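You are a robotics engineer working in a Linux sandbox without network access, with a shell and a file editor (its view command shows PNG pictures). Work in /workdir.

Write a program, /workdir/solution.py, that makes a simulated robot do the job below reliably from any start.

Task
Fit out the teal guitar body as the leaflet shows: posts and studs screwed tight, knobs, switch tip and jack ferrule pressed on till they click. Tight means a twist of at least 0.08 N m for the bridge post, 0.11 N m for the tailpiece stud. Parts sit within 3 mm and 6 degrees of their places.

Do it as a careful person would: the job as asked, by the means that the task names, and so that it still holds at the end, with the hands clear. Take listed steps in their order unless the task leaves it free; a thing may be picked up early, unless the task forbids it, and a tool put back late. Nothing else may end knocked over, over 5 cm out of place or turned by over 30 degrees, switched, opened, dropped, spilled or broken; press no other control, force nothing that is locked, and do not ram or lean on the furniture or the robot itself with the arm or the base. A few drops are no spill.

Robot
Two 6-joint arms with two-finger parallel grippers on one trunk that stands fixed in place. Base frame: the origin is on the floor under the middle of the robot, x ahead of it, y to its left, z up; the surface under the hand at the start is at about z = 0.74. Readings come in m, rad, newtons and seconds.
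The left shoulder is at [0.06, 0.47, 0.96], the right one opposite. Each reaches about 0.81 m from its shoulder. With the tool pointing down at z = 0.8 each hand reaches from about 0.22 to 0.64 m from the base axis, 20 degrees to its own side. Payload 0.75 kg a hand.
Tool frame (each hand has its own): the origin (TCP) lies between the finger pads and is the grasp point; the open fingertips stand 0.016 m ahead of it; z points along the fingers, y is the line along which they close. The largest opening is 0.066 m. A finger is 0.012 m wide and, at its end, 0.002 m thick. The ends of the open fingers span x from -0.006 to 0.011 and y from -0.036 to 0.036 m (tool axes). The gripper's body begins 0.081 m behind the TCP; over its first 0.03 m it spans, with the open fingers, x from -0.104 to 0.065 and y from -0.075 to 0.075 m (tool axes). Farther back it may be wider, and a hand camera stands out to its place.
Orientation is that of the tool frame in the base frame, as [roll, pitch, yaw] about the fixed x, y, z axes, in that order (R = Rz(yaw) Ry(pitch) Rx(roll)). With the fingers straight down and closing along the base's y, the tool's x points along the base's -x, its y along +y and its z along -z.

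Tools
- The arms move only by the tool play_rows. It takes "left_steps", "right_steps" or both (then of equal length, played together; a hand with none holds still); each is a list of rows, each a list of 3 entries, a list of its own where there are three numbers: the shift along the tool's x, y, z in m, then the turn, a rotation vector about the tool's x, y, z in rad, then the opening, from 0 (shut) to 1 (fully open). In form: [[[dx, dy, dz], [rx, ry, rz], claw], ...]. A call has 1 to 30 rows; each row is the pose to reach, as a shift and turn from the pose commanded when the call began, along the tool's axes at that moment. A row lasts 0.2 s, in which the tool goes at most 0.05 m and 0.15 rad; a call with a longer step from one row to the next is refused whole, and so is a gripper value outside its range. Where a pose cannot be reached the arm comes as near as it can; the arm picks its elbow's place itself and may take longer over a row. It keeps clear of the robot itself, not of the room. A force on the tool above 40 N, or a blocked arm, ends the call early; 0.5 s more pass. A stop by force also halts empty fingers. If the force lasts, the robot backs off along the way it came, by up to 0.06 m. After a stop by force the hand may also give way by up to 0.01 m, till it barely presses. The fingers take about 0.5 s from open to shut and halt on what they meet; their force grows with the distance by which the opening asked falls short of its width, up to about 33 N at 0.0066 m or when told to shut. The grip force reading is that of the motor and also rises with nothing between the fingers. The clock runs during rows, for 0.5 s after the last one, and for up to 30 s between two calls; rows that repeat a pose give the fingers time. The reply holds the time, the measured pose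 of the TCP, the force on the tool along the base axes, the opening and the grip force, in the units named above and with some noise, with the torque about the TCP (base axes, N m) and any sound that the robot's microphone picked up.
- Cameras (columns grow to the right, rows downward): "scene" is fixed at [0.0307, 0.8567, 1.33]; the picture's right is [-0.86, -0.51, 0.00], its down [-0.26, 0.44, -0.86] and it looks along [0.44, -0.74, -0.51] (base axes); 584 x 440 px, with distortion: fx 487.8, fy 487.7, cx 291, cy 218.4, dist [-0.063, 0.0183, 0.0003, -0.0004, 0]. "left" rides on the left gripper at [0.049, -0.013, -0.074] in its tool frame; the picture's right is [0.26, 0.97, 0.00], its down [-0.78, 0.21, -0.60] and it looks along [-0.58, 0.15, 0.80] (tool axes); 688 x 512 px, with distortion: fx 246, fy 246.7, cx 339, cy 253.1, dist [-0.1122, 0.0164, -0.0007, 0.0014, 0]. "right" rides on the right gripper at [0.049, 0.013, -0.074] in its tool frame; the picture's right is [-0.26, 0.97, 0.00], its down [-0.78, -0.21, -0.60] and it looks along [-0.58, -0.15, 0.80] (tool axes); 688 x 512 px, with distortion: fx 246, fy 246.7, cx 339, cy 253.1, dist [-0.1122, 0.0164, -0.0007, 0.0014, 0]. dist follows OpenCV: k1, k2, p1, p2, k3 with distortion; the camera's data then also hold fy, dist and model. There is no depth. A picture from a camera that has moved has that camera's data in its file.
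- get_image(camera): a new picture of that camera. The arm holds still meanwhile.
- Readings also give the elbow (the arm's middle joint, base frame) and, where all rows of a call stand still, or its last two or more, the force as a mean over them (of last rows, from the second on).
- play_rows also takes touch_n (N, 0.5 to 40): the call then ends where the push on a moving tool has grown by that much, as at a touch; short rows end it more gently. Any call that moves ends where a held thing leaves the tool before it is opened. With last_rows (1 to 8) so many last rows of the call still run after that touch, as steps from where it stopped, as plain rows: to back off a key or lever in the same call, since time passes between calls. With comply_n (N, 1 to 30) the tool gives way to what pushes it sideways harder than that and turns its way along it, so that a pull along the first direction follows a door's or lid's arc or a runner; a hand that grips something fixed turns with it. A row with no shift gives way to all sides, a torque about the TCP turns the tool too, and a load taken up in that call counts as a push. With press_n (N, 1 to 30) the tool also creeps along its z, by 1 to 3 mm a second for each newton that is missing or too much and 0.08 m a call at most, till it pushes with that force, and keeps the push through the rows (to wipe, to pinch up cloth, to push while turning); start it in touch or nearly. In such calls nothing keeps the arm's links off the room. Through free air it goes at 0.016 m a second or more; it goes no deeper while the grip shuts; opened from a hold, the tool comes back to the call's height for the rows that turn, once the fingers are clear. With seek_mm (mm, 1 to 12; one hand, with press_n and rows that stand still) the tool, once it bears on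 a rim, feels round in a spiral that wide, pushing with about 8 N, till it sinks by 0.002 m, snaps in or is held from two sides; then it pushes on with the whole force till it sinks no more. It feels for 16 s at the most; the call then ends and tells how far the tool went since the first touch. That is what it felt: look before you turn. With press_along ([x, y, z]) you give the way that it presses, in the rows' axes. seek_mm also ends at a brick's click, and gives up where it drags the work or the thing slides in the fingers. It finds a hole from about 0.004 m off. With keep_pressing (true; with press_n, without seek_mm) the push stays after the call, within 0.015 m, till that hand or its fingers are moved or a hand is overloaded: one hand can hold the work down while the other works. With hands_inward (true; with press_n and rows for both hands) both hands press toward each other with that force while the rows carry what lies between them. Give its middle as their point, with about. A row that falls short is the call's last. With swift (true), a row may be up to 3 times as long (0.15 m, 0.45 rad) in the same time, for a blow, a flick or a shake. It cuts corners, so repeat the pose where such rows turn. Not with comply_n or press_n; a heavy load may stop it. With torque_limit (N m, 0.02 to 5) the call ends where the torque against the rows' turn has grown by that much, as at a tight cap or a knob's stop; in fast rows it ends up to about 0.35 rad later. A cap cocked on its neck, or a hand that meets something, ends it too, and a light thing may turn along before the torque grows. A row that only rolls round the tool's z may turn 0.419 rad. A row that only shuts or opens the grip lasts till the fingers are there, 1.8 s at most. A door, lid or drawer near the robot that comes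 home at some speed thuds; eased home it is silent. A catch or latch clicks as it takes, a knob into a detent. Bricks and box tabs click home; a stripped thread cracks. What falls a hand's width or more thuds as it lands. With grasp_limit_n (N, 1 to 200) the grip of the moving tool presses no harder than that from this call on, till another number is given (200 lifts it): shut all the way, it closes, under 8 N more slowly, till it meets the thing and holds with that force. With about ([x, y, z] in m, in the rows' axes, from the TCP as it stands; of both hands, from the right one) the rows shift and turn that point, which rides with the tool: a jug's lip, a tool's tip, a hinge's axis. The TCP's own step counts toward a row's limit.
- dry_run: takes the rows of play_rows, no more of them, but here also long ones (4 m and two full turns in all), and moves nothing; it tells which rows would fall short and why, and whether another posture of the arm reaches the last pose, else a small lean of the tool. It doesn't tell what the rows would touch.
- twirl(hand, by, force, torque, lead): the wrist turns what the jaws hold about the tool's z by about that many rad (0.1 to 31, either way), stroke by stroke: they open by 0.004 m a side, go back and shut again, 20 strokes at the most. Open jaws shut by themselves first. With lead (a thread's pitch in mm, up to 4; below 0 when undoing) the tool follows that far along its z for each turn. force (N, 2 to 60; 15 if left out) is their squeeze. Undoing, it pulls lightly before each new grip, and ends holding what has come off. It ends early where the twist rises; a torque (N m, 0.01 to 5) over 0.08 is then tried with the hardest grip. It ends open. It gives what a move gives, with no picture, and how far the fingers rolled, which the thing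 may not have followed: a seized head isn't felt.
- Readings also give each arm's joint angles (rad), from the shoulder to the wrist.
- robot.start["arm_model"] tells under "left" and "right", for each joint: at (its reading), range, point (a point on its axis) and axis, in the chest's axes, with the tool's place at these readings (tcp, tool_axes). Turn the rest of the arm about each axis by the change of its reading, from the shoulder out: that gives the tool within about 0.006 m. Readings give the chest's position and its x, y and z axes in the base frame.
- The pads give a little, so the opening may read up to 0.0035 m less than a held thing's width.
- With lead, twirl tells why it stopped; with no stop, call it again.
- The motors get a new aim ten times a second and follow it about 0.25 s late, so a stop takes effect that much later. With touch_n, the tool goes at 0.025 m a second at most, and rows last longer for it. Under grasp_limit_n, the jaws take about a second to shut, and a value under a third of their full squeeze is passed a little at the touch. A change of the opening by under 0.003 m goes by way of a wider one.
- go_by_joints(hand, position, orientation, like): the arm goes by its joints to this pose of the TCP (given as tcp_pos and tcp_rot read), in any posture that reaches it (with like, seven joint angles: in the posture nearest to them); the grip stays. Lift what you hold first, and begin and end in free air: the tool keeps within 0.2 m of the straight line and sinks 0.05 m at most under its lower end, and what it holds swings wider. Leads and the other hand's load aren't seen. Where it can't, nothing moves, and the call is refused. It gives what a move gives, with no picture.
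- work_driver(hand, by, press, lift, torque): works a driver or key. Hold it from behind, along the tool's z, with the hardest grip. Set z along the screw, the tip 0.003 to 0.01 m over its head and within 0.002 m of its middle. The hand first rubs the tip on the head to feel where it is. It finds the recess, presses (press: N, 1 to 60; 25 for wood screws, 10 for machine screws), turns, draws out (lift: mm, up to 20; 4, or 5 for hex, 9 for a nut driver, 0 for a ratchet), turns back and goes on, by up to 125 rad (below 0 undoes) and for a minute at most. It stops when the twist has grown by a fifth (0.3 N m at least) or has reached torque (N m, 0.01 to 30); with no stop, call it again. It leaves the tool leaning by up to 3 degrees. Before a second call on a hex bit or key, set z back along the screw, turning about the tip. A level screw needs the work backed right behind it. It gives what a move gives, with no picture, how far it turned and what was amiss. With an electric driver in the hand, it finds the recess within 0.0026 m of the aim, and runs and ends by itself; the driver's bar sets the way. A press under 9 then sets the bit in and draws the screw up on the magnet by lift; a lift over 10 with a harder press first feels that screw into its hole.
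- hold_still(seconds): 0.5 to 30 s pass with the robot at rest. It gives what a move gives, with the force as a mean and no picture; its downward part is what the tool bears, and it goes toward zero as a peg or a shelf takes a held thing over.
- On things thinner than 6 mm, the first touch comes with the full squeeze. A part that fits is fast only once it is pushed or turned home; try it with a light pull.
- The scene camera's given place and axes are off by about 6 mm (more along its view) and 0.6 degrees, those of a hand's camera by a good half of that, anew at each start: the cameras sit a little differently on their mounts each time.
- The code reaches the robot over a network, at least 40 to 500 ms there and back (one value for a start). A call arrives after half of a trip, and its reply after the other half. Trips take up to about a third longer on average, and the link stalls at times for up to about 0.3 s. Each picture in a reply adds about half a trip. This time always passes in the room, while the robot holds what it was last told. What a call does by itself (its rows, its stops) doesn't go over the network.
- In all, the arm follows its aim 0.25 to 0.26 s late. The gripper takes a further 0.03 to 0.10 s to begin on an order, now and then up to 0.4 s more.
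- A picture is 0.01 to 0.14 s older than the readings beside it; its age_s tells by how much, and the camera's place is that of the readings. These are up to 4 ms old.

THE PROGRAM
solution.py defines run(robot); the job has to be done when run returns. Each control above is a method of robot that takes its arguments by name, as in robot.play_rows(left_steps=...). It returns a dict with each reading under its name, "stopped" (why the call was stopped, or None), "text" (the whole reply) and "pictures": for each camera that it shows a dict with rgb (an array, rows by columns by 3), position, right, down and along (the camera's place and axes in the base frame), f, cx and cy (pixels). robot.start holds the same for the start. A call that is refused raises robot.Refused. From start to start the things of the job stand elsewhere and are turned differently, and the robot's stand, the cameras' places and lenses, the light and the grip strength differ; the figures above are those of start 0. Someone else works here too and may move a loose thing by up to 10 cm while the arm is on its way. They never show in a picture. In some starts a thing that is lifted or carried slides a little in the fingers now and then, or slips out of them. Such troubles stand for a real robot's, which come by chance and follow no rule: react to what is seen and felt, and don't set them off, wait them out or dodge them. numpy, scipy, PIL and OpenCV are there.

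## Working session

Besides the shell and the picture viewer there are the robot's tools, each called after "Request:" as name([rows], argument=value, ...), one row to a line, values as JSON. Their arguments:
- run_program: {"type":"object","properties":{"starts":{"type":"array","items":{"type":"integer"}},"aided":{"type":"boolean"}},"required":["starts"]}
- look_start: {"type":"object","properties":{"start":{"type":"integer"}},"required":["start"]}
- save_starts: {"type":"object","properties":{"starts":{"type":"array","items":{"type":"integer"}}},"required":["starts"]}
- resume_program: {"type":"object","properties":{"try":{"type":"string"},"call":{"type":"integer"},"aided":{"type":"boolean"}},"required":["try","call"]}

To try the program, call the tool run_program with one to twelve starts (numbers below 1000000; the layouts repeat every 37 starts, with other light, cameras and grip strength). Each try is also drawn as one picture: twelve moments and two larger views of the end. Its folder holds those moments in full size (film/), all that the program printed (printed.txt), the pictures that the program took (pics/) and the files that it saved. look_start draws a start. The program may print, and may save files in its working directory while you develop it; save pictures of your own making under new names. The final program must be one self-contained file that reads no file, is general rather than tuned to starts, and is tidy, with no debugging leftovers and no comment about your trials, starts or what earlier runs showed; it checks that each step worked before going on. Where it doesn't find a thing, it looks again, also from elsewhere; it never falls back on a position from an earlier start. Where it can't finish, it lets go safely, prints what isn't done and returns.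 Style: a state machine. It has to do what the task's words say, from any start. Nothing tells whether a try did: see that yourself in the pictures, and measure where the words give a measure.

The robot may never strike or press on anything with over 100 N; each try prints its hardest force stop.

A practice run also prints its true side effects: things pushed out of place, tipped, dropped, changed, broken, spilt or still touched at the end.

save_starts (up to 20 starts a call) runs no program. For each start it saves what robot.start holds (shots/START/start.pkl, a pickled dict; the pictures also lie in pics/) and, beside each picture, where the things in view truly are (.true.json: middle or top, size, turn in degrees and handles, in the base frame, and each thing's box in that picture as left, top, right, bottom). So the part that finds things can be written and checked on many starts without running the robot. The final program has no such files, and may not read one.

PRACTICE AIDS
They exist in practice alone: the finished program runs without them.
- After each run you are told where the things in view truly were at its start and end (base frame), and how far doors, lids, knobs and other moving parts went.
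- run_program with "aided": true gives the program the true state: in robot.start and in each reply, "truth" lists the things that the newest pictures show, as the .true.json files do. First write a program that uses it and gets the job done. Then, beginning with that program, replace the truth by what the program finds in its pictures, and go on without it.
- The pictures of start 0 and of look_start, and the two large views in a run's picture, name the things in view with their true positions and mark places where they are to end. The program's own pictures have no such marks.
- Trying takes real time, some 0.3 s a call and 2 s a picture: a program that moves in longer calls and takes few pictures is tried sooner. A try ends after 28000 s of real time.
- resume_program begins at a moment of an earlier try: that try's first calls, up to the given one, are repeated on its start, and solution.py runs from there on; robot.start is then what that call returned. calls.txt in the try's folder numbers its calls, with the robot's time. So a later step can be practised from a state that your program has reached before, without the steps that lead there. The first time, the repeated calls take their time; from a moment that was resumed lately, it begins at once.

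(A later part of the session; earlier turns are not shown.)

View /tmp/a.png

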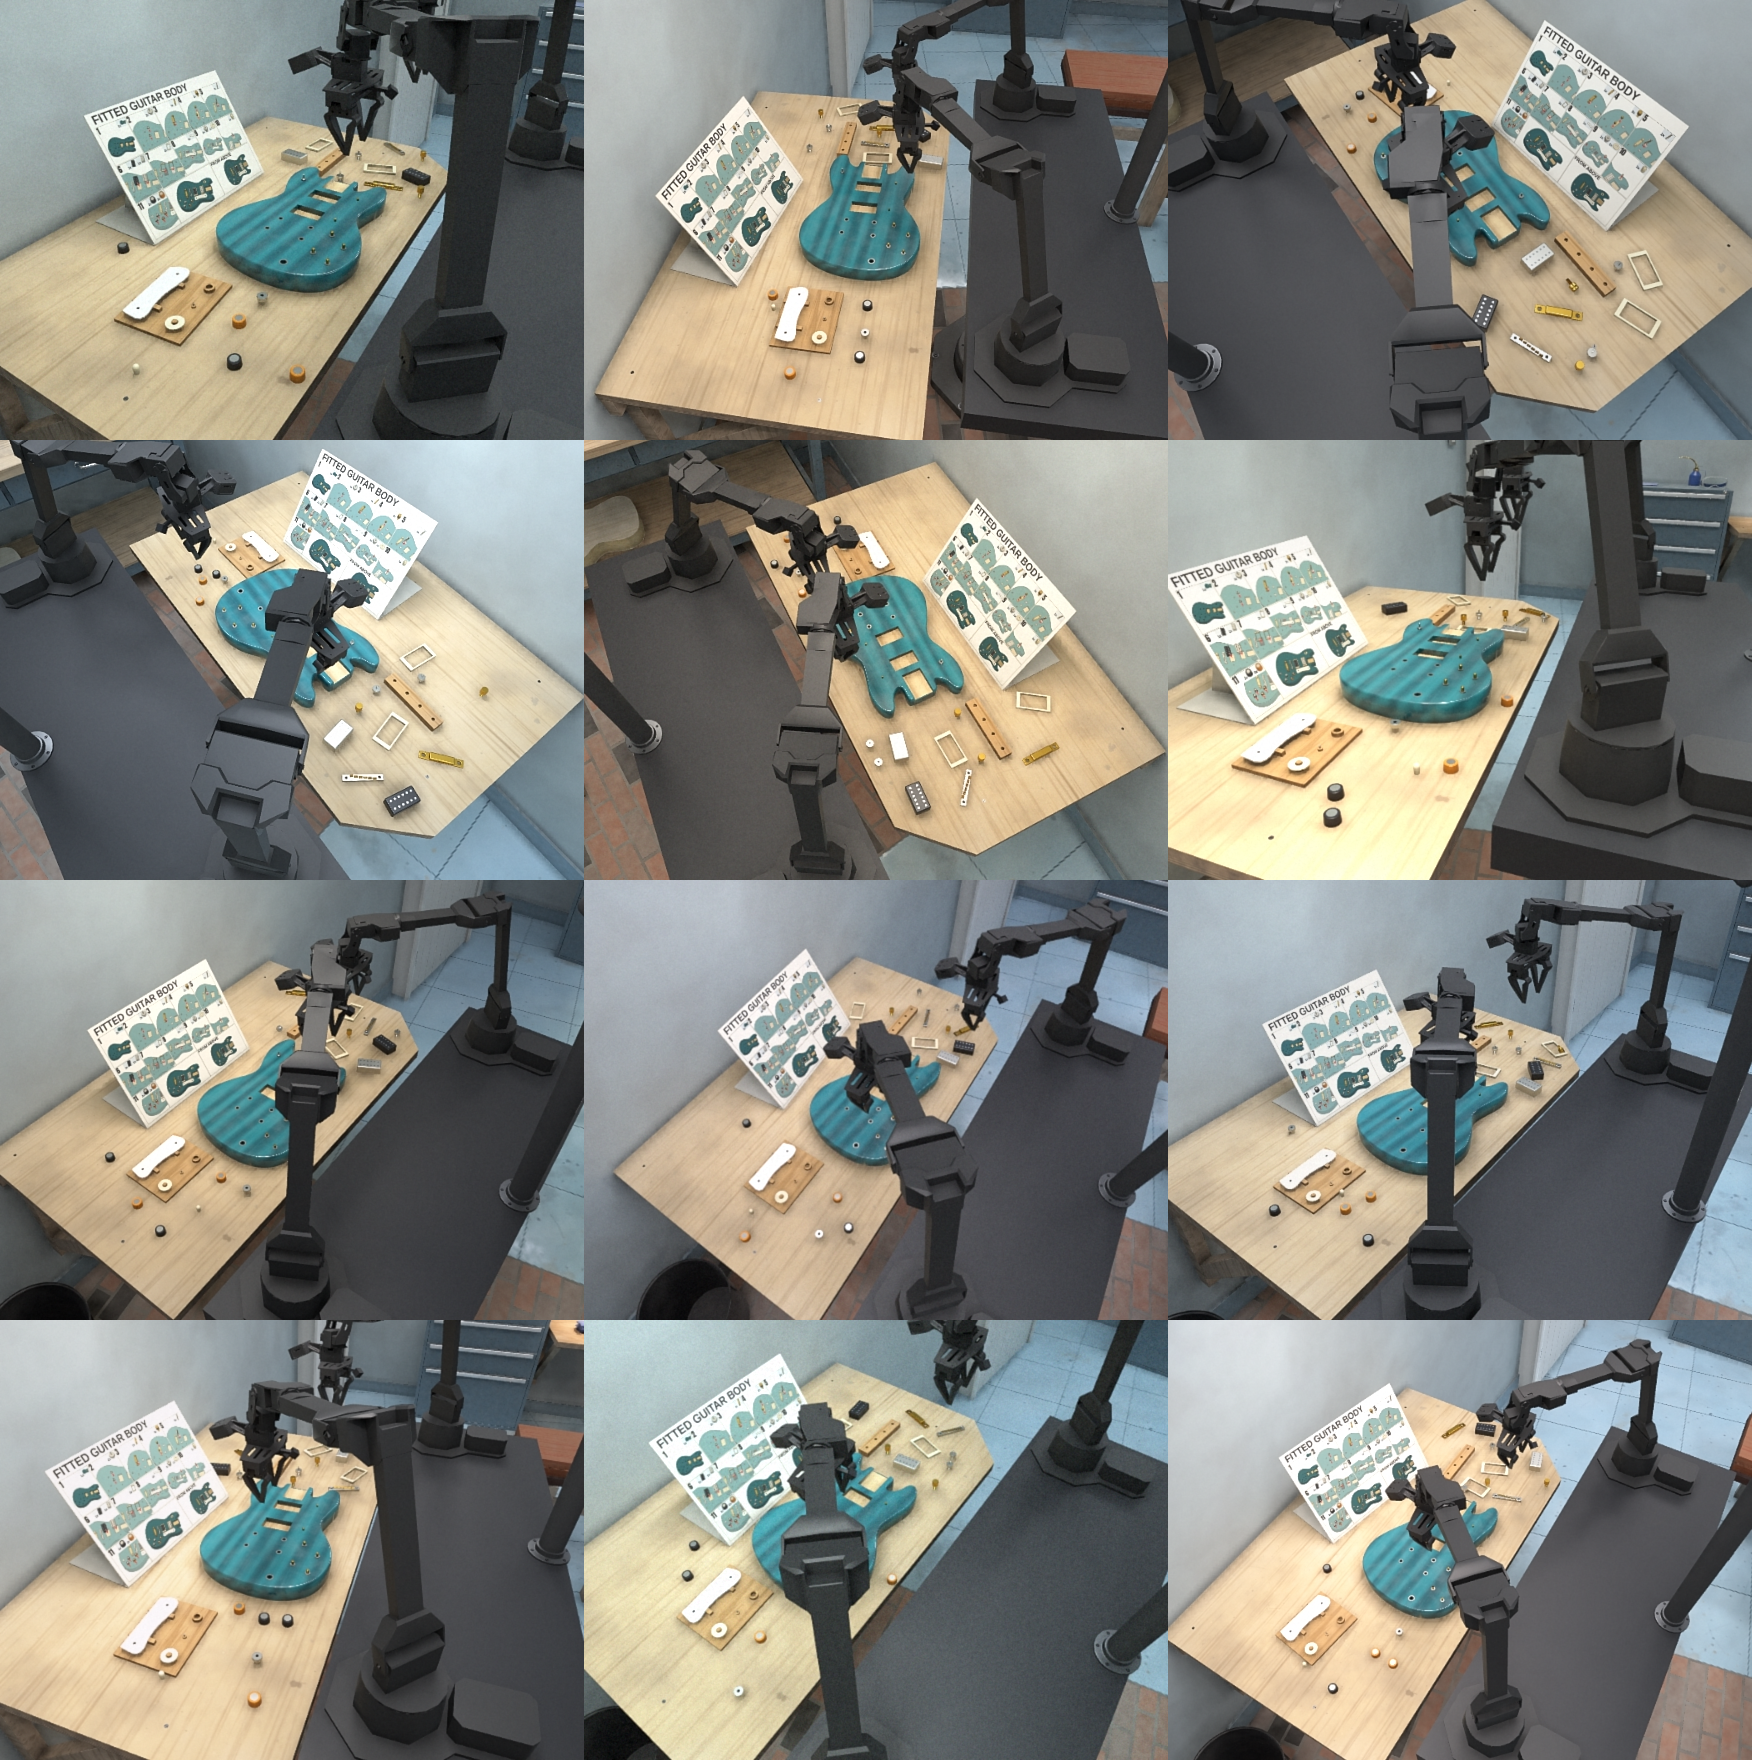

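```bash
mkdir -p /workdir/dev && cd /workdir/dev && cat > util.py <<'EOF'
import numpy as np, cv2, pickle, json
def K(p): return np.array([[p['f'],0,p['cx']],[0,p.get('fy',p['f']),p['cy']],[0,0,1.]])
def Rc(p): return np.stack([p['right'],p['down'],p['along']],1).astype(float)
def ray(p,uv):
    n=cv2.undistortPointsIter(np.array(uv,float).reshape(-1,1,2),K(p),np.array(p['dist'],float),None,None,(3,50,1e-9)).reshape(-1,2)
    return np.c_[n,np.ones(len(n))]@Rc(p).T
def onz(p,uv,z):
    d=ray(p,uv); c=np.array(p['position']); return c+d*((z-c[2])/d[:,2])[:,None]
EOF
python3 -c "
from util import *
d=pickle.load(open('../shots/0/start.pkl','rb'))
p=d['pictures']['scene']
print(onz(p,[[153,246],[266,174]],0.74))
for z in (0.9,0.93,0.96,0.99): print(onz(p,[[84,113],[215,70]],z))
p=d['pictures']['left']
print(onz(p,[[306,134],[345,149],[278,160],[331,177],[360,208],[301,199],[268,194],[263,236],[292,244],[157,142]],0.785))
"

```

```text
[[ 0.72787776  0.26026677  0.74      ]
 [ 0.71144364 -0.16181592  0.74      ]]
[[ 1.16748097  0.04331556  0.9       ]
 [ 1.14297297 -0.50237823  0.9       ]]
[[ 1.08817067  0.10006331  0.93      ]
 [ 1.06537253 -0.40755882  0.93      ]]
[[ 1.00886037  0.15681106  0.96      ]
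 [ 0.98777209 -0.31273941  0.96      ]]
[[ 0.92955007  0.21355882  0.99      ]
 [ 0.91017165 -0.21792     0.99      ]]
[[ 0.33160392  0.12305665  0.785     ]
 [ 0.33726546  0.17409635  0.785     ]
 [ 0.37136049  0.09382205  0.785     ]
 [ 0.37696026  0.16571476  0.785     ]
 [ 0.41085761  0.21693062  0.785     ]
 [ 0.41794101  0.13232375  0.785     ]
 [ 0.42145746  0.08606375  0.785     ]
 [ 0.49289705  0.08502548  0.785     ]
 [ 0.49676704  0.13134169  0.785     ]
 [ 0.38151701 -0.06617623  0.785     ]]
```

```bash
cd /workdir && cat > solution.py <<'EOF'
import numpy as np, pickle
from scipy.spatial.transform import Rotation as Rot
DOWN=np.diag([-1.,1,-1])
def run(robot):
    n=np.array([-0.86,0,0.5]); up=np.array([0.5,0,0.86])
    print([m for m in dir(robot) if not m.startswith('_')])
    for hand,ys in (('left',(0.17,0.05)),('right',(-0.07,))):
        s=1 if hand=='left' else -1
        for y in ys:
            for h in (0.07,0.15,0.23):
                R=Rot.from_euler('y',-0.7).as_matrix()@DOWN
                c=np.array([0.72,y,0.74])+up*h+n*0.135
                p=c-R@np.array([0.049,-0.013*s,-0.074])
                try:
                    r=robot.go_by_joints(hand=hand,position=list(p),orientation=list(Rot.from_matrix(R).as_euler('xyz')))
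                    print(p,r['text'],list(r.keys()))
                    r=robot.get_image(camera=hand)
                    print(r['text'],list(r.keys()))
                except robot.Refused as e: print('refused',e)
        r=robot.go_by_joints(hand=hand,position=[0.35,0.35*s,1.0],orientation=[np.pi,0,np.pi])
        r=robot.play_rows(**{hand+'_steps':[[[0,0,0.01],[0,0,0],1]]})
        print(r['text'],list(r.keys()),list(r['pictures']))
    r=robot.get_image(camera='scene'); print(r.get('truth'))
EOF
```

```text
(no output)
```

Request:
run_program(starts=[0], aided=true)

```text
start 0: the program ran to its end; ended at 5 s after 14 calls; force stops 0; side effects: none; picture: runs/003_start0/film.png
truly, at the start (base frame, m): neck pickup middle [0.672, -0.282, 0.752], turned 85.0 degrees; pickup ring middle [0.66, -0.418, 0.744], turned -6.0 degrees; bridge pickup middle [0.325, -0.337, 0.752], turned 70.0 degrees; pickup ring middle [0.433, -0.35, 0.744], turned -70.0 degrees; guitar bridge middle [0.449, -0.511, 0.746], turned 57.0 degrees; tailpiece middle [0.388, -0.26, 0.746], turned 102.0 degrees; white pickguard middle [0.581, 0.375, 0.758], turned -84.0 degrees; switch washer middle [0.5, 0.423, 0.757], turned -84.0 degrees; bridge post middle [0.501, -0.231, 0.754], turned 132.0 degrees; tailpiece stud middle [0.287, -0.253, 0.755], turned 60.0 degrees; bridge post middle [0.516, -0.389, 0.754], turned 56.0 degrees; tailpiece stud middle [0.349, -0.477, 0.755], turned 81.0 degrees; volume knob middle [0.272, 0.405, 0.747], turned -101.0 degrees; volume knob middle [0.416, 0.356, 0.747], turned -4.0 degrees; tone knob middle [0.755, 0.3, 0.747], turned 118.0 degrees; tone knob middle [0.369, 0.435, 0.747], turned -50.0 degrees
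truly, at the end (base frame, m): neck pickup middle [0.672, -0.282, 0.752], turned 85.0 degrees; pickup ring middle [0.66, -0.418, 0.744], turned -6.0 degrees; bridge pickup middle [0.325, -0.337, 0.752], turned 70.0 degrees; pickup ring middle [0.433, -0.35, 0.744], turned -70.0 degrees; guitar bridge middle [0.449, -0.511, 0.746], turned 57.0 degrees; tailpiece middle [0.388, -0.26, 0.746], turned 102.0 degrees; white pickguard middle [0.581, 0.375, 0.758], turned -84.0 degrees; switch washer middle [0.5, 0.423, 0.757], turned -84.0 degrees; bridge post middle [0.501, -0.231, 0.754], turned 132.0 degrees; tailpiece stud middle [0.287, -0.253, 0.755], turned 60.0 degrees; bridge post middle [0.516, -0.389, 0.754], turned 56.0 degrees; tailpiece stud middle [0.349, -0.477, 0.755], turned 81.0 degrees; volume knob middle [0.272, 0.405, 0.747], turned -101.0 degrees; volume knob middle [0.416, 0.356, 0.747], turned -4.0 degrees; tone knob middle [0.755, 0.3, 0.747], turned 118.0 degrees; tone knob middle [0.369, 0.435, 0.747], turned -50.0 degrees
rce', 'right_wrist_torque', 'right_finger_gap', 'right_grip_force', 'right_joint angles', 'right_elbow', "right joints allow a turn about the tool's z of", 'chest position', 'chest axes', 'truth', 'pictures'] []
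[{'name': 'neck pickup', 'centre': [0.672, -0.282, 0.752], 'size': [0.038, 0.07, 0.025], 'yaw': 85.0, 'tilt': 0, 'foot_top_z': [0.74, 0.765]}, {'name': 'pickup ring', 'centre': [0.66, -0.418, 0.744], 'size': [0.047, 0.09, 0.008], 'yaw': -6.0, 'tilt': 0, 'foot_top_z': [0.74, 0.748]}, {'name': 'bridge pickup', 'centre': [0.325, -0.337, 0.752], 'size': [0.038, 0.07, 0.025], 'yaw': 70.0, 'tilt': 0, 'foot_top_z': [0.74, 0.765]}, {'name': 'pickup ring', 'centre': [0.433, -0.35, 0.744], 'size': [0.047, 0.09, 0.008], 'yaw': -70.0, 'tilt': 0, 'foot_top_z': [0.74, 0.748]}, {'name': 'guitar bridge', 'centre': [0.449, -0.511, 0.746], 'size': [0.014, 0.092, 0.013], 'yaw': 57.0, 'tilt': 0, 'foot_top_z': [0.74, 0.753]}, {'name': 'tailpiece', 'centre': [0.388, -0.26, 0.746], 'size': [0.018, 0.102, 0.012], 'yaw': 102.0, 'tilt': 0, 'foot_top_z': [0.74, 0.752]}, {'name': 'white pickguard', 'centre': [0.581, 0.375, 0.758], 'size': [0.154, 0.047, 0.003], 'yaw': -84.0, 'tilt': 0, 'foot_top_z': [0.757, 0.76]}, {'name': 'switch washer', 'centre': [0.5, 0.423, 0.757], 'size': [0.033, 0.033, 0.002], 'yaw': -84.0, 'tilt': 0, 'foot_top_z': [0.756, 0.758]}, {'name': 'bridge post', 'centre': [0.501, -0.231, 0.754], 'size': [0.02, 0.02, 0.029], 'yaw': 132.0, 'tilt': 0, 'foot_top_z': [0.74, 0.769]}, {'name': 'tailpiece stud', 'centre': [0.287, -0.253, 0.755], 'size': [0.017, 0.017, 0.031], 'yaw': 60.0, 'tilt': 0, 'foot_top_z': [0.74, 0.771]}, {'name': 'bridge post', 'centre': [0.516, -0.389, 0.754], 'size': [0.02, 0.02, 0.029], 'yaw': 56.0, 'tilt': 0, 'foot_top_z': [0.74, 0.769]}, {'name': 'tailpiece stud', 'centre': [0.349, -0.477, 0.755], 'size': [0.017, 0.017, 0.031], 'yaw': 81.0, 'tilt': 0, 'foot_top_z': [0.74, 0.771]}, {'name': 'volume knob', 'centre': [0.272, 0.405, 0.747], 'size': [0.024, 0.024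, 0.015], 'yaw': -101.0, 'tilt': 0, 'foot_top_z': [0.74, 0.755]}, {'name': 'volume knob', 'centre': [0.416, 0.356, 0.747], 'size': [0.024, 0.024, 0.015], 'yaw': -4.0, 'tilt': 0, 'foot_top_z': [0.74, 0.755]}, {'name': 'tone knob', 'centre': [0.755, 0.3, 0.747], 'size': [0.024, 0.024, 0.015], 'yaw': 118.0, 'tilt': 0, 'foot_top_z': [0.74, 0.755]}, {'name': 'tone knob', 'centre': [0.369, 0.435, 0.747], 'size': [0.024, 0.024, 0.015], 'yaw': -50.0, 'tilt': 0, 'foot_top_z': [0.74, 0.755]}]
```

```bash
cd /workdir/runs/003_start0 && ls . pics film; cut -c1-900 printed.txt | head -90; cat calls.txt | cut -c1-200
```

```text
.:
calls.txt
film
film.png
pics
printed.txt
solution.py

film:
00_0s.png
01_0s.png
02_0s.png
03_5s.png
04_5s.png
05_5s.png
06_5s.png
07_5s.png
08_5s.png
09_5s.png
10_5s.png
11_5s.png

pics:
000_left.json
000_left.png
000_right.json
000_right.png
000_scene.json
000_scene.png
014_scene.json
014_scene.png
['Refused', 'start']
refused it found no way there; nothing moved
refused it found no way there; nothing moved
refused it found no way there; nothing moved
refused it found no way there; nothing moved
refused it found no way there; nothing moved
refused it found no way there; nothing moved
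time: 2.4
left_tcp_pos: [0.3501, 0.3491, 0.9867]
left_tcp_rot: [3.138, -0.015, 3.138]
left_contact_force: [3.4, -2.1, 2.2]
left_wrist_torque: [0.06, 0.14, 0.0]
left_finger_gap: 0.066
left_grip_force: 0.0
left_joint angles: [0.394, -0.105, 0.0, 1.939, 0.002, 1.325, 0.389]
left_elbow: [0.0861, 0.4591, 1.265]
right_tcp_pos: [0.3075, -0.1736, 1.0757]
right_tcp_rot: [-3.131, -0.009, -3.138]
right_contact_force: [2.0, 2.8, 2.5]
right_wrist_torque: [-0.17, 0.09, -0.01]
right_finger_gap: 0.066
right_grip_force: 0.0
right_joint angles: [0.874, 0.101, 0.0, 1.393, 0.0, 1.662, 0.869]
right_elbow: [0.1169, -0.401, 1.252]
left joints allow a turn about the tool's z of: [3.316, -2.618]
chest position: [0.0001, -0.0001, 0.9599]
chest axes: [[1.0, 0.0, 0.0], [0.0, 1.0, 0.0], [0.0, 0.0, 1.0]] ['stopped', 'text', 'time', 'left_tcp_pos', 'left_tcp_rot', 'left_contact_force', 'left_wrist_torque', 'left_finger_gap', 'left_grip_force', 'left_joint angles', 'left_elbow', 'right_tcp_pos', 'right_tcp_rot', 'right_contact_force', 'right_wrist_torque', 'right_finger_gap', 'right_grip_force', 'right_joint angles', 'right_elbow', "left joints allow a turn about the tool's z of", 'chest position', 'chest axes', 'truth', 'pictures'] []
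refused it found no way there; nothing moved
refused it found no way there; nothing moved
refused it found no way there; nothing moved
time: 4.7
left_tcp_pos: [0.3499, 0.3492, 0.9862]
left_tcp_rot: [3.138, -0.015, 3.138]
left_contact_force: [3.2, -1.8, 2.0]
left_wrist_torque: [0.05, 0.12, -0.02]
left_finger_gap: 0.066
left_grip_force: 0.0
left_joint angles: [0.394, -0.105, 0.0, 1.941, 0.002, 1.323, 0.389]
left_elbow: [0.0861, 0.4591, 1.265]
right_tcp_pos: [0.349, -0.3494, 0.986]
right_tcp_rot: [-3.134, -0.018, -3.142]
right_contact_force: [3.3, 1.9, 2.3]
right_wrist_torque: [-0.05, 0.22, 0.02]
right_finger_gap: 0.066
right_grip_force: 0.0
right_joint angles: [0.396, -0.105, 0.0, 1.943, 0.0, 1.323, 0.394]
right_elbow: [0.0861, -0.459, 1.2649]
right joints allow a turn about the tool's z of: [2.618, -3.316]
chest position: [0.0001, -0.0001, 0.9599]
chest axes: [[1.0, 0.0, 0.0], [0.0, 1.0, 0.0], [0.0, 0.0, 1.0]] ['stopped', 'text', 'time', 'left_tcp_pos', 'left_tcp_rot', 'left_contact_force', 'left_wrist_torque', 'left_finger_gap', 'left_grip_force', 'left_joint angles', 'left_elbow', 'right_tcp_pos', 'right_tcp_rot', 'right_contact_force', 'right_wrist_torque', 'right_finger_gap', 'right_grip_force', 'right_joint angles', 'right_elbow', "right joints allow a turn about the tool's z of", 'chest position', 'chest axes', 'truth', 'pictures'] []
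[{'name': 'neck pickup', 'centre': [0.672, -0.282, 0.752], 'size': [0.038, 0.07, 0.025], 'yaw': 85.0, 'tilt': 0, 'foot_top_z': [0.74, 0.765]}, {'name': 'pickup ring', 'centre': [0.66, -0.418, 0.744], 'size': [0.047, 0.09, 0.008], 'yaw': -6.0, 'tilt': 0, 'foot_top_z': [0.74, 0.748]}, {'name': 'bridge pickup', 'centre': [0.325, -0.337, 0.752], 'size': [0.038, 0.07, 0.025], 'yaw': 70.0, 'tilt': 0, 'foot_top_z': [0.74, 0.765]}, {'name': 'pickup ring', 'centre': [0.433, -0.35, 0.744], 'size': [0.047, 0.09, 0.008], 'yaw': -70.0, 'tilt': 0, 'foot_top_z': [0.74, 0.748]}, {'name': 'guitar bridge', 'centre': [0.449, -0.511, 0.746], 'size': [0.014, 0.092, 0.013], 'yaw': 57.0, 'tilt': 0, 'foot_top_z': [0.74, 0.753]}, {'name': 'tailpiece', 'centre': [0.388, -0.26, 0.746], 'size': [0.018, 0.102, 0.012], 'yaw': 102.0, 'tilt': 0, 'foot_top_z': [0.74, 0.752]}, {'name': 'white pickguard', 'centre': [0.581
1 1.7 s go_by_joints
2 2.4 s play_rows
3 3.9 s go_by_joints
4 4.7 s play_rows
5 4.7 s get_image
```

```bash
cd /workdir && cat > solution.py <<'EOF'
import numpy as np, pickle
from scipy.spatial.transform import Rotation as Rot
DOWN=np.diag([-1.,1,-1])
def run(robot):
    n=np.array([-0.86,0,0.5]); up=np.array([0.5,0,0.86])
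    for hand,s in (('left',1),('right',-1)):
        r=robot.go_by_joints(hand=hand,position=[0.35,0.35*s,1.0],orientation=[np.pi,0,np.pi])
    for hand,ys in (('left',(0.19,0.07)),('right',(-0.07,))):
        s=1 if hand=='left' else -1
        for y in ys:
            for h in (0.07,0.15,0.23):
              for d in (0.115,0.13,0.145,0.16,0.18,0.2,0.22):
                R=Rot.from_euler('z',-0.4*s).as_matrix()@Rot.from_euler('y',-1.0).as_matrix()@DOWN
                c=np.array([0.72,y,0.74])+up*h+n*d
                p=c-R@np.array([0.049,-0.013*s,-0.074])
                if np.linalg.norm(p-0.2*R[:,2]-[0.06,0.47*s,0.96])>0.595: continue
                try:
                    r=robot.go_by_joints(hand=hand,position=list(p),orientation=list(Rot.from_matrix(R).as_euler('xyz')))
                    print(y,h,d,p,r['stopped'],r[hand+'_tcp_pos'],r[hand+'_joint angles'])
                    r=robot.hold_still(seconds=0.5)
                    r=robot.get_image(camera=hand)
                    break
                except robot.Refused as e: print('refused',e)
        r=robot.go_by_joints(hand=hand,position=[0.35,0.35*s,1.0],orientation=[np.pi,0,np.pi])
    r=robot.get_image(camera='scene')
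EOF
```

```text
(no output)
```

Request:
run_program(starts=[0], aided=true)

```text
start 0: the program ran to its end; ended at 18 s after 17 calls; force stops 0; side effects: none; picture: runs/004_start0/film.png
truly, at the start (base frame, m): neck pickup middle [0.672, -0.282, 0.752], turned 85.0 degrees; pickup ring middle [0.66, -0.418, 0.744], turned -6.0 degrees; bridge pickup middle [0.325, -0.337, 0.752], turned 70.0 degrees; pickup ring middle [0.433, -0.35, 0.744], turned -70.0 degrees; guitar bridge middle [0.449, -0.511, 0.746], turned 57.0 degrees; tailpiece middle [0.388, -0.26, 0.746], turned 102.0 degrees; white pickguard middle [0.581, 0.375, 0.758], turned -84.0 degrees; switch washer middle [0.5, 0.423, 0.757], turned -84.0 degrees; bridge post middle [0.501, -0.231, 0.754], turned 132.0 degrees; tailpiece stud middle [0.287, -0.253, 0.755], turned 60.0 degrees; bridge post middle [0.516, -0.389, 0.754], turned 56.0 degrees; tailpiece stud middle [0.349, -0.477, 0.755], turned 81.0 degrees; volume knob middle [0.272, 0.405, 0.747], turned -101.0 degrees; volume knob middle [0.416, 0.356, 0.747], turned -4.0 degrees; tone knob middle [0.755, 0.3, 0.747], turned 118.0 degrees; tone knob middle [0.369, 0.435, 0.747], turned -50.0 degrees
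truly, at the end (base frame, m): neck pickup middle [0.672, -0.282, 0.752], turned 85.0 degrees; pickup ring middle [0.66, -0.418, 0.744], turned -6.0 degrees; bridge pickup middle [0.325, -0.337, 0.752], turned 70.0 degrees; pickup ring middle [0.433, -0.35, 0.744], turned -70.0 degrees; guitar bridge middle [0.449, -0.511, 0.746], turned 57.0 degrees; tailpiece middle [0.388, -0.26, 0.746], turned 102.0 degrees; white pickguard middle [0.581, 0.375, 0.758], turned -84.0 degrees; switch washer middle [0.5, 0.423, 0.757], turned -84.0 degrees; bridge post middle [0.501, -0.231, 0.754], turned 132.0 degrees; tailpiece stud middle [0.287, -0.253, 0.755], turned 60.0 degrees; bridge post middle [0.516, -0.389, 0.754], turned 56.0 degrees; tailpiece stud middle [0.349, -0.477, 0.755], turned 81.0 degrees; volume knob middle [0.272, 0.405, 0.747], turned -101.0 degrees; volume knob middle [0.416, 0.356, 0.747], turned -4.0 degrees; tone knob middle [0.755, 0.3, 0.747], turned 118.0 degrees; tone knob middle [0.369, 0.435, 0.747], turned -50.0 degrees
0.19 0.07 0.115 [0.74290077 0.16741538 0.85894971] None [0.7392, 0.1717, 0.8449] [0.419, 1.073, 0.0, 0.812, -0.066, 0.29, 0.079]
0.19 0.15 0.16 [0.74420077 0.16741538 0.95024971] None [0.7415, 0.1706, 0.912] [0.419, 1.009, 0.0, 0.696, -0.042, 0.494, 0.049]
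0.07 0.07 0.18 [0.68700077 0.04741538 0.89144971] None [0.6804, 0.045, 0.8758] [0.654, 1.115, 0.0, 0.621, -0.445, 0.494, 0.539]
-0.07 0.07 0.18 [ 0.68700077 -0.04741538  0.89144971] None [0.6839, -0.0503, 0.8767] [0.648, 1.115, 0.0, 0.618, -0.449, 0.499, 0.539]
```

```bash
cd /workdir/runs/004_start0 && ls pics && python3 -c "
import cv2,glob,numpy as np
fs=[f for f in sorted(glob.glob('pics/*.png')) if '000' not in f and 'scene' not in f]
ims=[cv2.resize(cv2.imread(f)[::-1,::-1],None,fx=1.4,fy=1.4,interpolation=cv2.INTER_CUBIC) for f in fs]
cv2.imwrite('/tmp/a.png',np.vstack([np.hstack(ims[:2]),np.hstack(ims[2:4])]))"
```

```text
000_left.json
000_left.png
000_right.json
000_right.png
000_scene.json
000_scene.png
006_left.json
006_left.png
009_left.json
009_left.png
012_left.json
012_left.png
017_right.json
017_right.png
020_scene.json
020_scene.png
```

View /tmp/a.png

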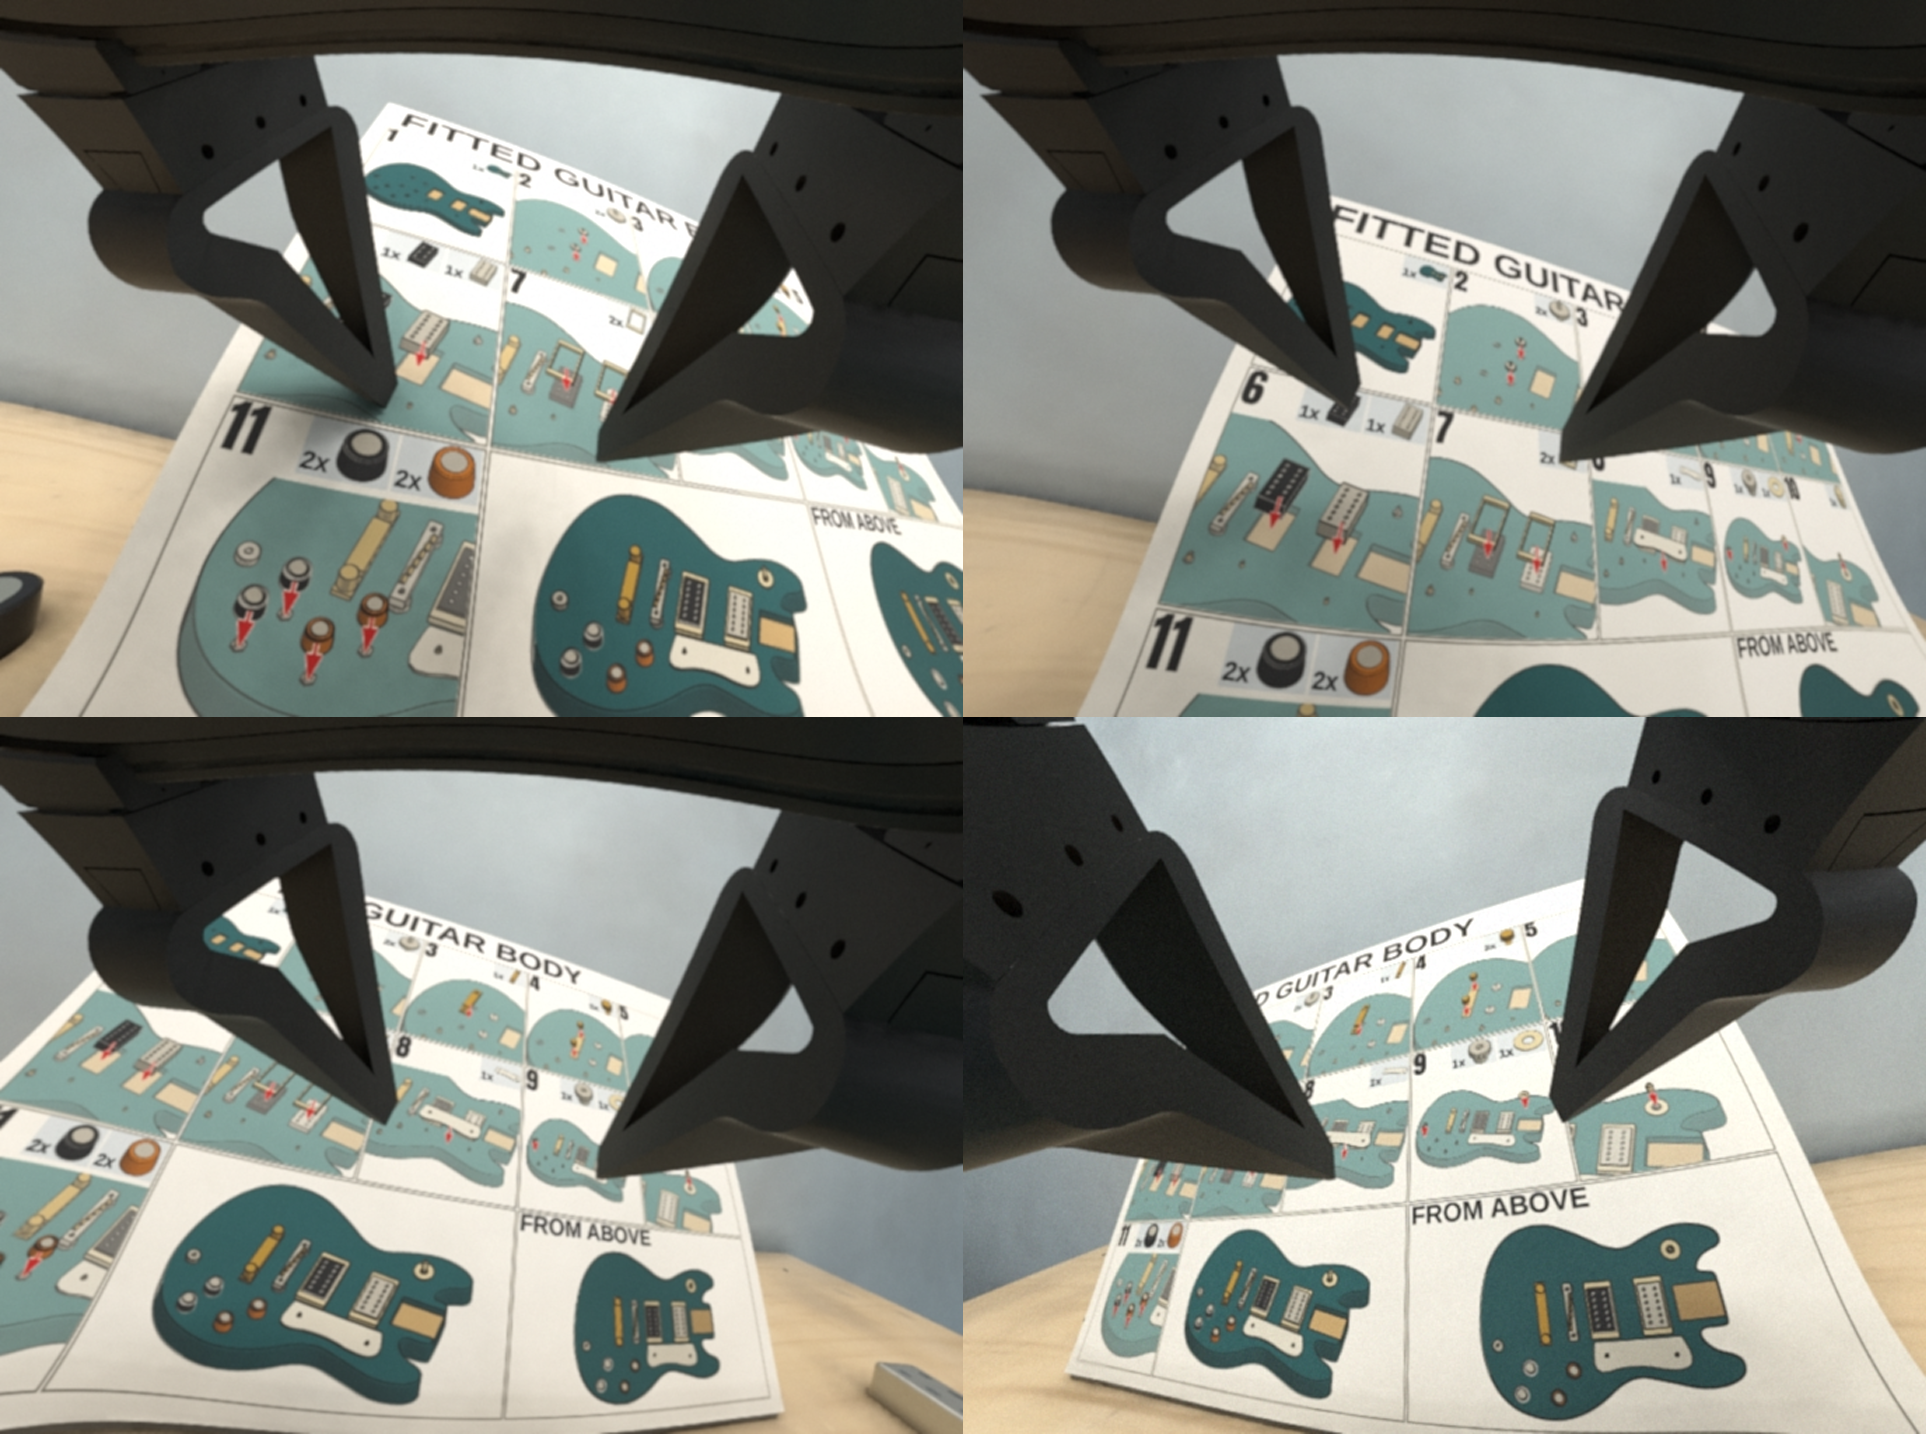

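```bash
cd /workdir/dev && cat > kin.py <<'EOF'
import numpy as np
from scipy.spatial.transform import Rotation as Rot
UPPER, BEND, FORE, HAND = 0.30594, 0.1961, 0.3, 0.19973
CT = np.array([[0, 0, 1.], [0, 1, 0], [-1, 0, 0]])
DOWN = np.diag([-1., 1, -1])
def rx(a): c, s = np.cos(a), np.sin(a); return np.array([[1, 0, 0], [0, c, -s], [0, s, c]])
def ry(a): c, s = np.cos(a), np.sin(a); return np.array([[c, 0, s], [0, 1, 0], [-s, 0, c]])
def rz(a): c, s = np.cos(a), np.sin(a); return np.array([[c, -s, 0], [s, c, 0], [0, 0, 1]])
def fk(q, s):
    H = rz(q[0])
    e = np.array([0.06, 0.47 * s, 0.96]) + H @ ry(q[1] + BEND) @ [0, 0, UPPER]
    F = H @ ry(q[1] + q[2] - np.pi / 2)
    R = F @ rx(q[3]) @ ry(q[4]) @ rx(q[5]) @ CT
    return e + F[:, 0] * FORE + R[:, 2] * HAND, R
def ik(p, R, s):
    w = p - R[:, 2] * HAND - [0.06, 0.47 * s, 0.96]
    d = np.linalg.norm(w)
    if d > UPPER + FORE: return None
    q0 = np.arctan2(w[1], w[0])
    q1 = np.arccos(w[2] / d) - np.arccos((UPPER**2 + d * d - FORE**2) / (2 * UPPER * d)) - BEND
    q2 = np.pi - np.arccos((UPPER**2 + FORE**2 - d * d) / (2 * UPPER * FORE)) + BEND
    M = (rz(q0) @ ry(q1 + q2 - np.pi / 2)).T @ R @ CT.T
    return np.array([q0, q1, q2, np.arctan2(M[1, 0], -M[2, 0]), np.arccos(np.clip(M[0, 0], -1, 1)), np.arctan2(M[0, 1], M[0, 2])])
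def jq(j, s): return np.array([-s * j[0], j[1], j[3], -s * j[4], j[5], -s * j[6]])
def pose(r, h): return np.array(r[h + '_tcp_pos']), Rot.from_euler('xyz', r[h + '_tcp_rot']).as_matrix()
EOF
cat > lib0.py <<'EOF'
import pickle, time
class Log:
    def __init__(s, robot): s.r = robot; s.L = []; s.Refused = robot.Refused; s.start = robot.start; s.last = robot.start; s.tag = ''
    def __getattr__(s, n):
        def f(**k):
            t = time.time(); r = getattr(s.r, n)(**k)
            s.L.append(dict(name=n, args=k, reply=r, wall=time.time() - t, tag=s.tag, before={a: b for a, b in s.last.items() if a != 'pictures'}, cmd=dict(CMD)))
            if 'left_tcp_pos' in r: s.last = r
            return r
        return f
    def save(s): pickle.dump(s.L, open('log.pkl', 'wb'))
CMD = {}
class Arm:
    def __init__(s, rob, h): s.rob = rob; s.h = h; s.s = 1 if h == 'left' else -1; s.claw = 1.
    def pose(s): return pose(s.rob.last, s.h)
    def goj(s, p, R):
        CMD[s.h] = (np.array(p, float), R)
        return s.rob.go_by_joints(hand=s.h, position=[float(x) for x in p], orientation=Rot.from_matrix(R).as_euler('xyz').tolist())
    def rows(s, poses, **k):
        p0, R0 = CMD[s.h]
        rows = [[(R0.T @ (p - p0)).tolist(), Rot.from_matrix(R0.T @ R).as_rotvec().tolist(), s.claw] for p, R in poses]
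        CMD[s.h] = poses[-1]
        return s.rob.play_rows(**{s.h + '_steps': rows}, **k)
    def line(s, p, R=None, step=0.03, hold=0, **k):
        p0, R0 = CMD[s.h]; p = np.array(p, float); R = R0 if R is None else R
        v = Rot.from_matrix(R0.T @ R).as_rotvec()
        n = int(max(np.linalg.norm(p - p0) / step, np.linalg.norm(v) / 0.13)) + 1
        P = [(p0 + (p - p0) * t, R0 @ Rot.from_rotvec(v * t).as_matrix()) for t in np.arange(1, n + 1) / n]
        P += P[-1:] * hold
        for i in range(0, len(P), 30):
            r = s.rows(P[i:i + 30], **k)
            if r['stopped']: print('STOP', r['stopped']); break
        return r
    def pic(s): return s.rob.get_image(camera=s.h)
def run(robot):
    rob = Log(robot)
    try: main(rob, Arm(rob, 'left'), Arm(rob, 'right'))
    finally: rob.save()
EOF
python3 -c "
from kin import *
import pickle
for st in range(6):
  d=pickle.load(open(f'../shots/{st}/start.pkl','rb'))
  for h,s in(('left',1),('right',-1)):
    m=d['arm_model'][h]; q=jq(m['at'],s); p,R=fk(q,s)
    print(np.round((p-[0,0,.96]-m['tcp'])*1000,2), abs(R.T-m['tool_axes']).max().round(4), abs(ik(p,R,s)-q).max(), np.round((np.array(d[h+'_tcp_pos'])-p)*1000,2), d['pictures'][h]['dist'], d['pictures'][h]['cx'])
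    pc=d['pictures'][h]; print('   ',(R.T@(pc['position']-p)).round(4),(R.T@np.c_[pc['right'],pc['down'],pc['along']]).T.round(4).tolist())
"
cat > e1.py <<'EOF'
def main(rob, L, Rr):
    L.goj([0.35, 0.35, 1.0], DOWN); Rr.goj([0.35, -0.35, 1.0], DOWN)
    r = rob.dry_run(left_steps=[[[-0.5, 0, 0], [0, 0, 0], 1]]); print(r['text'], list(r))
    r = rob.dry_run(left_steps=[[[-0.01, 0, 0], [0, 0, 0], 1]]); print(r['text'], list(r))
    r = rob.get_image(camera='scene'); print(r['text'], list(r))
    def view(A, tgt, yaw, pitch, d):
        R = rz(yaw) @ ry(pitch) @ DOWN
        c = np.array(tgt) - R @ np.array([-0.25, 0.1 * A.s, 0.96]) * d
        p = c - R @ [0.049, -0.013 * A.s, -0.074]
        if ik(p, R, A.s) is None: print('unreach', tgt, yaw, pitch, d); return
        A.line(p + [0, 0, 0.012], R, hold=1); A.pic()
    rob.tag = 'body'
    for t, yaw, pit, d in [((0.46, 0.06), -0.3, 0.1, 0.3), ((0.44, 0.12), -0.8, 0, 0.2), ((0.36, 0.14), -0.8, 0, 0.13), ((0.36, 0.14), 0.8, 0, 0.13), ((0.36, 0.14), -2.2, 0, 0.13), ((0.45, 0.12), -0.8, 0, 0.13), ((0.45, 0.12), -2.0, -0.1, 0.13), ((0.45, 0.14), 0.4, 0, 0.13), ((0.47, 0.02), -0.8, -0.3, 0.14), ((0.54, 0.14), -0.5, -0.2, 0.15), ((0.37, 0.12), -1.2, -0.5, 0.11)]:
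        view(L, t + (0.785,), yaw, pit, d)
    rob.tag = 'parts'
    for t, yaw, pit, d in [((0.5, 0.4), 0, 0, 0.3), ((0.54, 0.38), 0, 0, 0.14), ((0.54, 0.38), -1.5, 0, 0.14), ((0.54, 0.38), 0, -0.5, 0.12), ((0.41, 0.31), -0.5, 0, 0.14), ((0.41, 0.31), -0.5, -0.5, 0.11), ((0.37, 0.435), 0, -0.5, 0.1), ((0.48, 0.52), 0, -0.5, 0.1), ((0.48, 0.52), 0, 0, 0.13), ((0.4, 0.4), 0, 0, 0.3)]:
        view(L, t + (0.755,), yaw, pit, d)
    rob.tag = 'body'
    for t, yaw, pit, d in [((0.46, 0.0), 0.3, 0, 0.3), ((0.46, -0.06), 0.8, 0, 0.2), ((0.4, -0.06), 0.8, 0, 0.13), ((0.46, -0.07), 2.0, 0, 0.14), ((0.46, -0.07), -0.3, 0, 0.14), ((0.53, -0.11), 0.6, 0, 0.14), ((0.53, -0.11), 0.6, -0.5, 0.11), ((0.45, 0.03), 0.9, -0.3, 0.13), ((0.39, -0.05), 1.2, -0.5, 0.11)]:
        view(Rr, t + (0.785,), yaw, pit, d)
    rob.tag = 'parts'
    view(Rr, (0.5, -0.36, 0.755), 0, 0, 0.3)
    for t in rob.start['truth']:
        c = t['centre']
        if c[1] < 0:
            view(Rr, c[:2] + [0.755], 0, 0, 0.14); view(Rr, c[:2] + [0.755], 0, -0.5, 0.115)
    Rr.line([0.35, -0.35, 1.0], DOWN)
    rob.tag = 'hyst'
    L.line([0.44, 0.14, 0.86], rz(-0.7) @ DOWN, hold=2)
    q0 = ik(*CMD['left'], 1)
    for j in range(6):
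        for k in [1, 2, 3, 4, 5, 6, 5, 4, 3, 2, 1, 0, -1, -2, -3, -4, -3, -2, -1, 0]:
            q = q0.copy(); q[j] += k * 0.005
            L.rows([fk(q, 1)] * 2)
EOF
cat kin.py lib0.py e1.py > ../solution.py
```

```text
[-0.08 -0.05  0.07] 0.0009 2.7755575615628914e-17 [ 0.08 -0.05  0.13] [-0.1122  0.0164 -0.0007  0.0014  0.    ] 339.0
    [ 0.0491 -0.0125 -0.0737] [[0.2575, 0.9662, 0.0015], [-0.7745, 0.2075, -0.5975], [-0.5777, 0.1527, 0.8018]]
[-0.02  0.06  0.12] 0.0008 4.579669976578771e-16 [-0.08  0.04 -0.12] [-0.1122  0.0164 -0.0007  0.0014  0.    ] 339.0
    [ 0.0486  0.0123 -0.0732] [[-0.2563, 0.9667, 0.0008], [-0.7748, -0.205, -0.5982], [-0.578, -0.154, 0.8014]]
[-0.02 -0.04 -0.01] 0.001 8.881784197001252e-16 [0.12 0.14 0.01] [-0.1122  0.0164 -0.0007  0.0014  0.    ] 339.0
    [ 0.0489 -0.0135 -0.0739] [[0.2566, 0.9665, 0.0014], [-0.7739, 0.2063, -0.5988], [-0.5789, 0.1526, 0.8009]]
[ 0.01 -0.    0.07] 0.0008 4.440892098500626e-16 [-0.01 -0.1  -0.17] [-0.1122  0.0164 -0.0007  0.0014  0.    ] 339.0
    [ 0.048   0.0129 -0.0735] [[-0.2572, 0.9663, -0.0001], [-0.7738, -0.2061, -0.5989], [-0.5787, -0.154, 0.8008]]
[ 0.01 -0.    0.11] 0.0007 3.0531133177191805e-16 [-0.11  0.   -0.31] [-0.1122  0.0164 -0.0007  0.0014  0.    ] 339.0
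    [ 0.0481 -0.0134 -0.0737] [[0.257, 0.9665, -0.0008], [-0.7741, 0.2054, -0.599], [-0.5787, 0.1545, 0.8009]]
[-0.07  0.05  0.1 ] 0.0008 6.661338147750939e-16 [ 0.17 -0.15 -0.2 ] [-0.1122  0.0164 -0.0007  0.0014  0.    ] 339.0
    [ 0.0485  0.0136 -0.0734] [[-0.2567, 0.9665, -0.0019], [-0.7742, -0.2068, -0.5983], [-0.5786, -0.152, 0.8013]]
[-0.09 -0.05  0.13] 0.0009 8.881784197001252e-16 [ 0.09  0.05 -0.23] [-0.1122  0.0164 -0.0007  0.0014  0.    ] 339.0
    [ 0.0481 -0.0136 -0.0737] [[0.2559, 0.9667, -0.0014], [-0.7762, 0.2045, -0.5964], [-0.5763, 0.1538, 0.8028]]
[-0.02  0.05  0.09] 0.0009 4.440892098500626e-16 [ 0.22  0.15 -0.09] [-0.1122  0.0164 -0.0007  0.0014  0.    ] 339.0
    [ 0.048   0.0135 -0.0732] [[-0.2579, 0.9662, -0.001], [-0.7759, -0.2077, -0.5957], [-0.5757, -0.1528, 0.8032]]
[ 0.01 -0.13  0.09] 0.0008 6.661338147750939e-16 [-0.11  0.13  0.01] [-0.1122  0.0164 -0.0007  0.0014  0.    ] 339.0
    [ 0.0482 -0.0122 -0.0738] [[0.2583, 0.9661, -0.0003], [-0.7738, 0.2068, -0.5988], [-0.5783, 0.1548, 0.801]]
[-0.01  0.03  0.08] 0.0009 6.661338147750939e-16 [-0.09 -0.03  0.02] [-0.1122  0.0164 -0.0007  0.0014  0.    ] 339.0
    [ 0.0494  0.013  -0.0731] [[-0.2558, 0.9667, -0.0008], [-0.7744, -0.2054, -0.5983], [-0.5787, -0.1524, 0.8012]]
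[-0.07 -0.07  0.16] 0.0009 6.661338147750939e-16 [ 0.17  0.27 -0.06] [-0.1122  0.0164 -0.0007  0.0014  0.    ] 339.0
    [ 0.049  -0.0133 -0.0737] [[0.2563, 0.9666, 0.0007], [-0.7756, 0.2061, -0.5967], [-0.5769, 0.1524, 0.8026]]
[-0.08  0.06  0.14] 0.0009 8.881784197001252e-16 [-0.02 -0.16  0.06] [-0.1122  0.0164 -0.0007  0.0014  0.    ] 339.0
    [ 0.0479  0.0129 -0.0732] [[-0.2575, 0.9663, 0.0006], [-0.7752, -0.2061, -0.5971], [-0.5769, -0.1543, 0.8021]]
```

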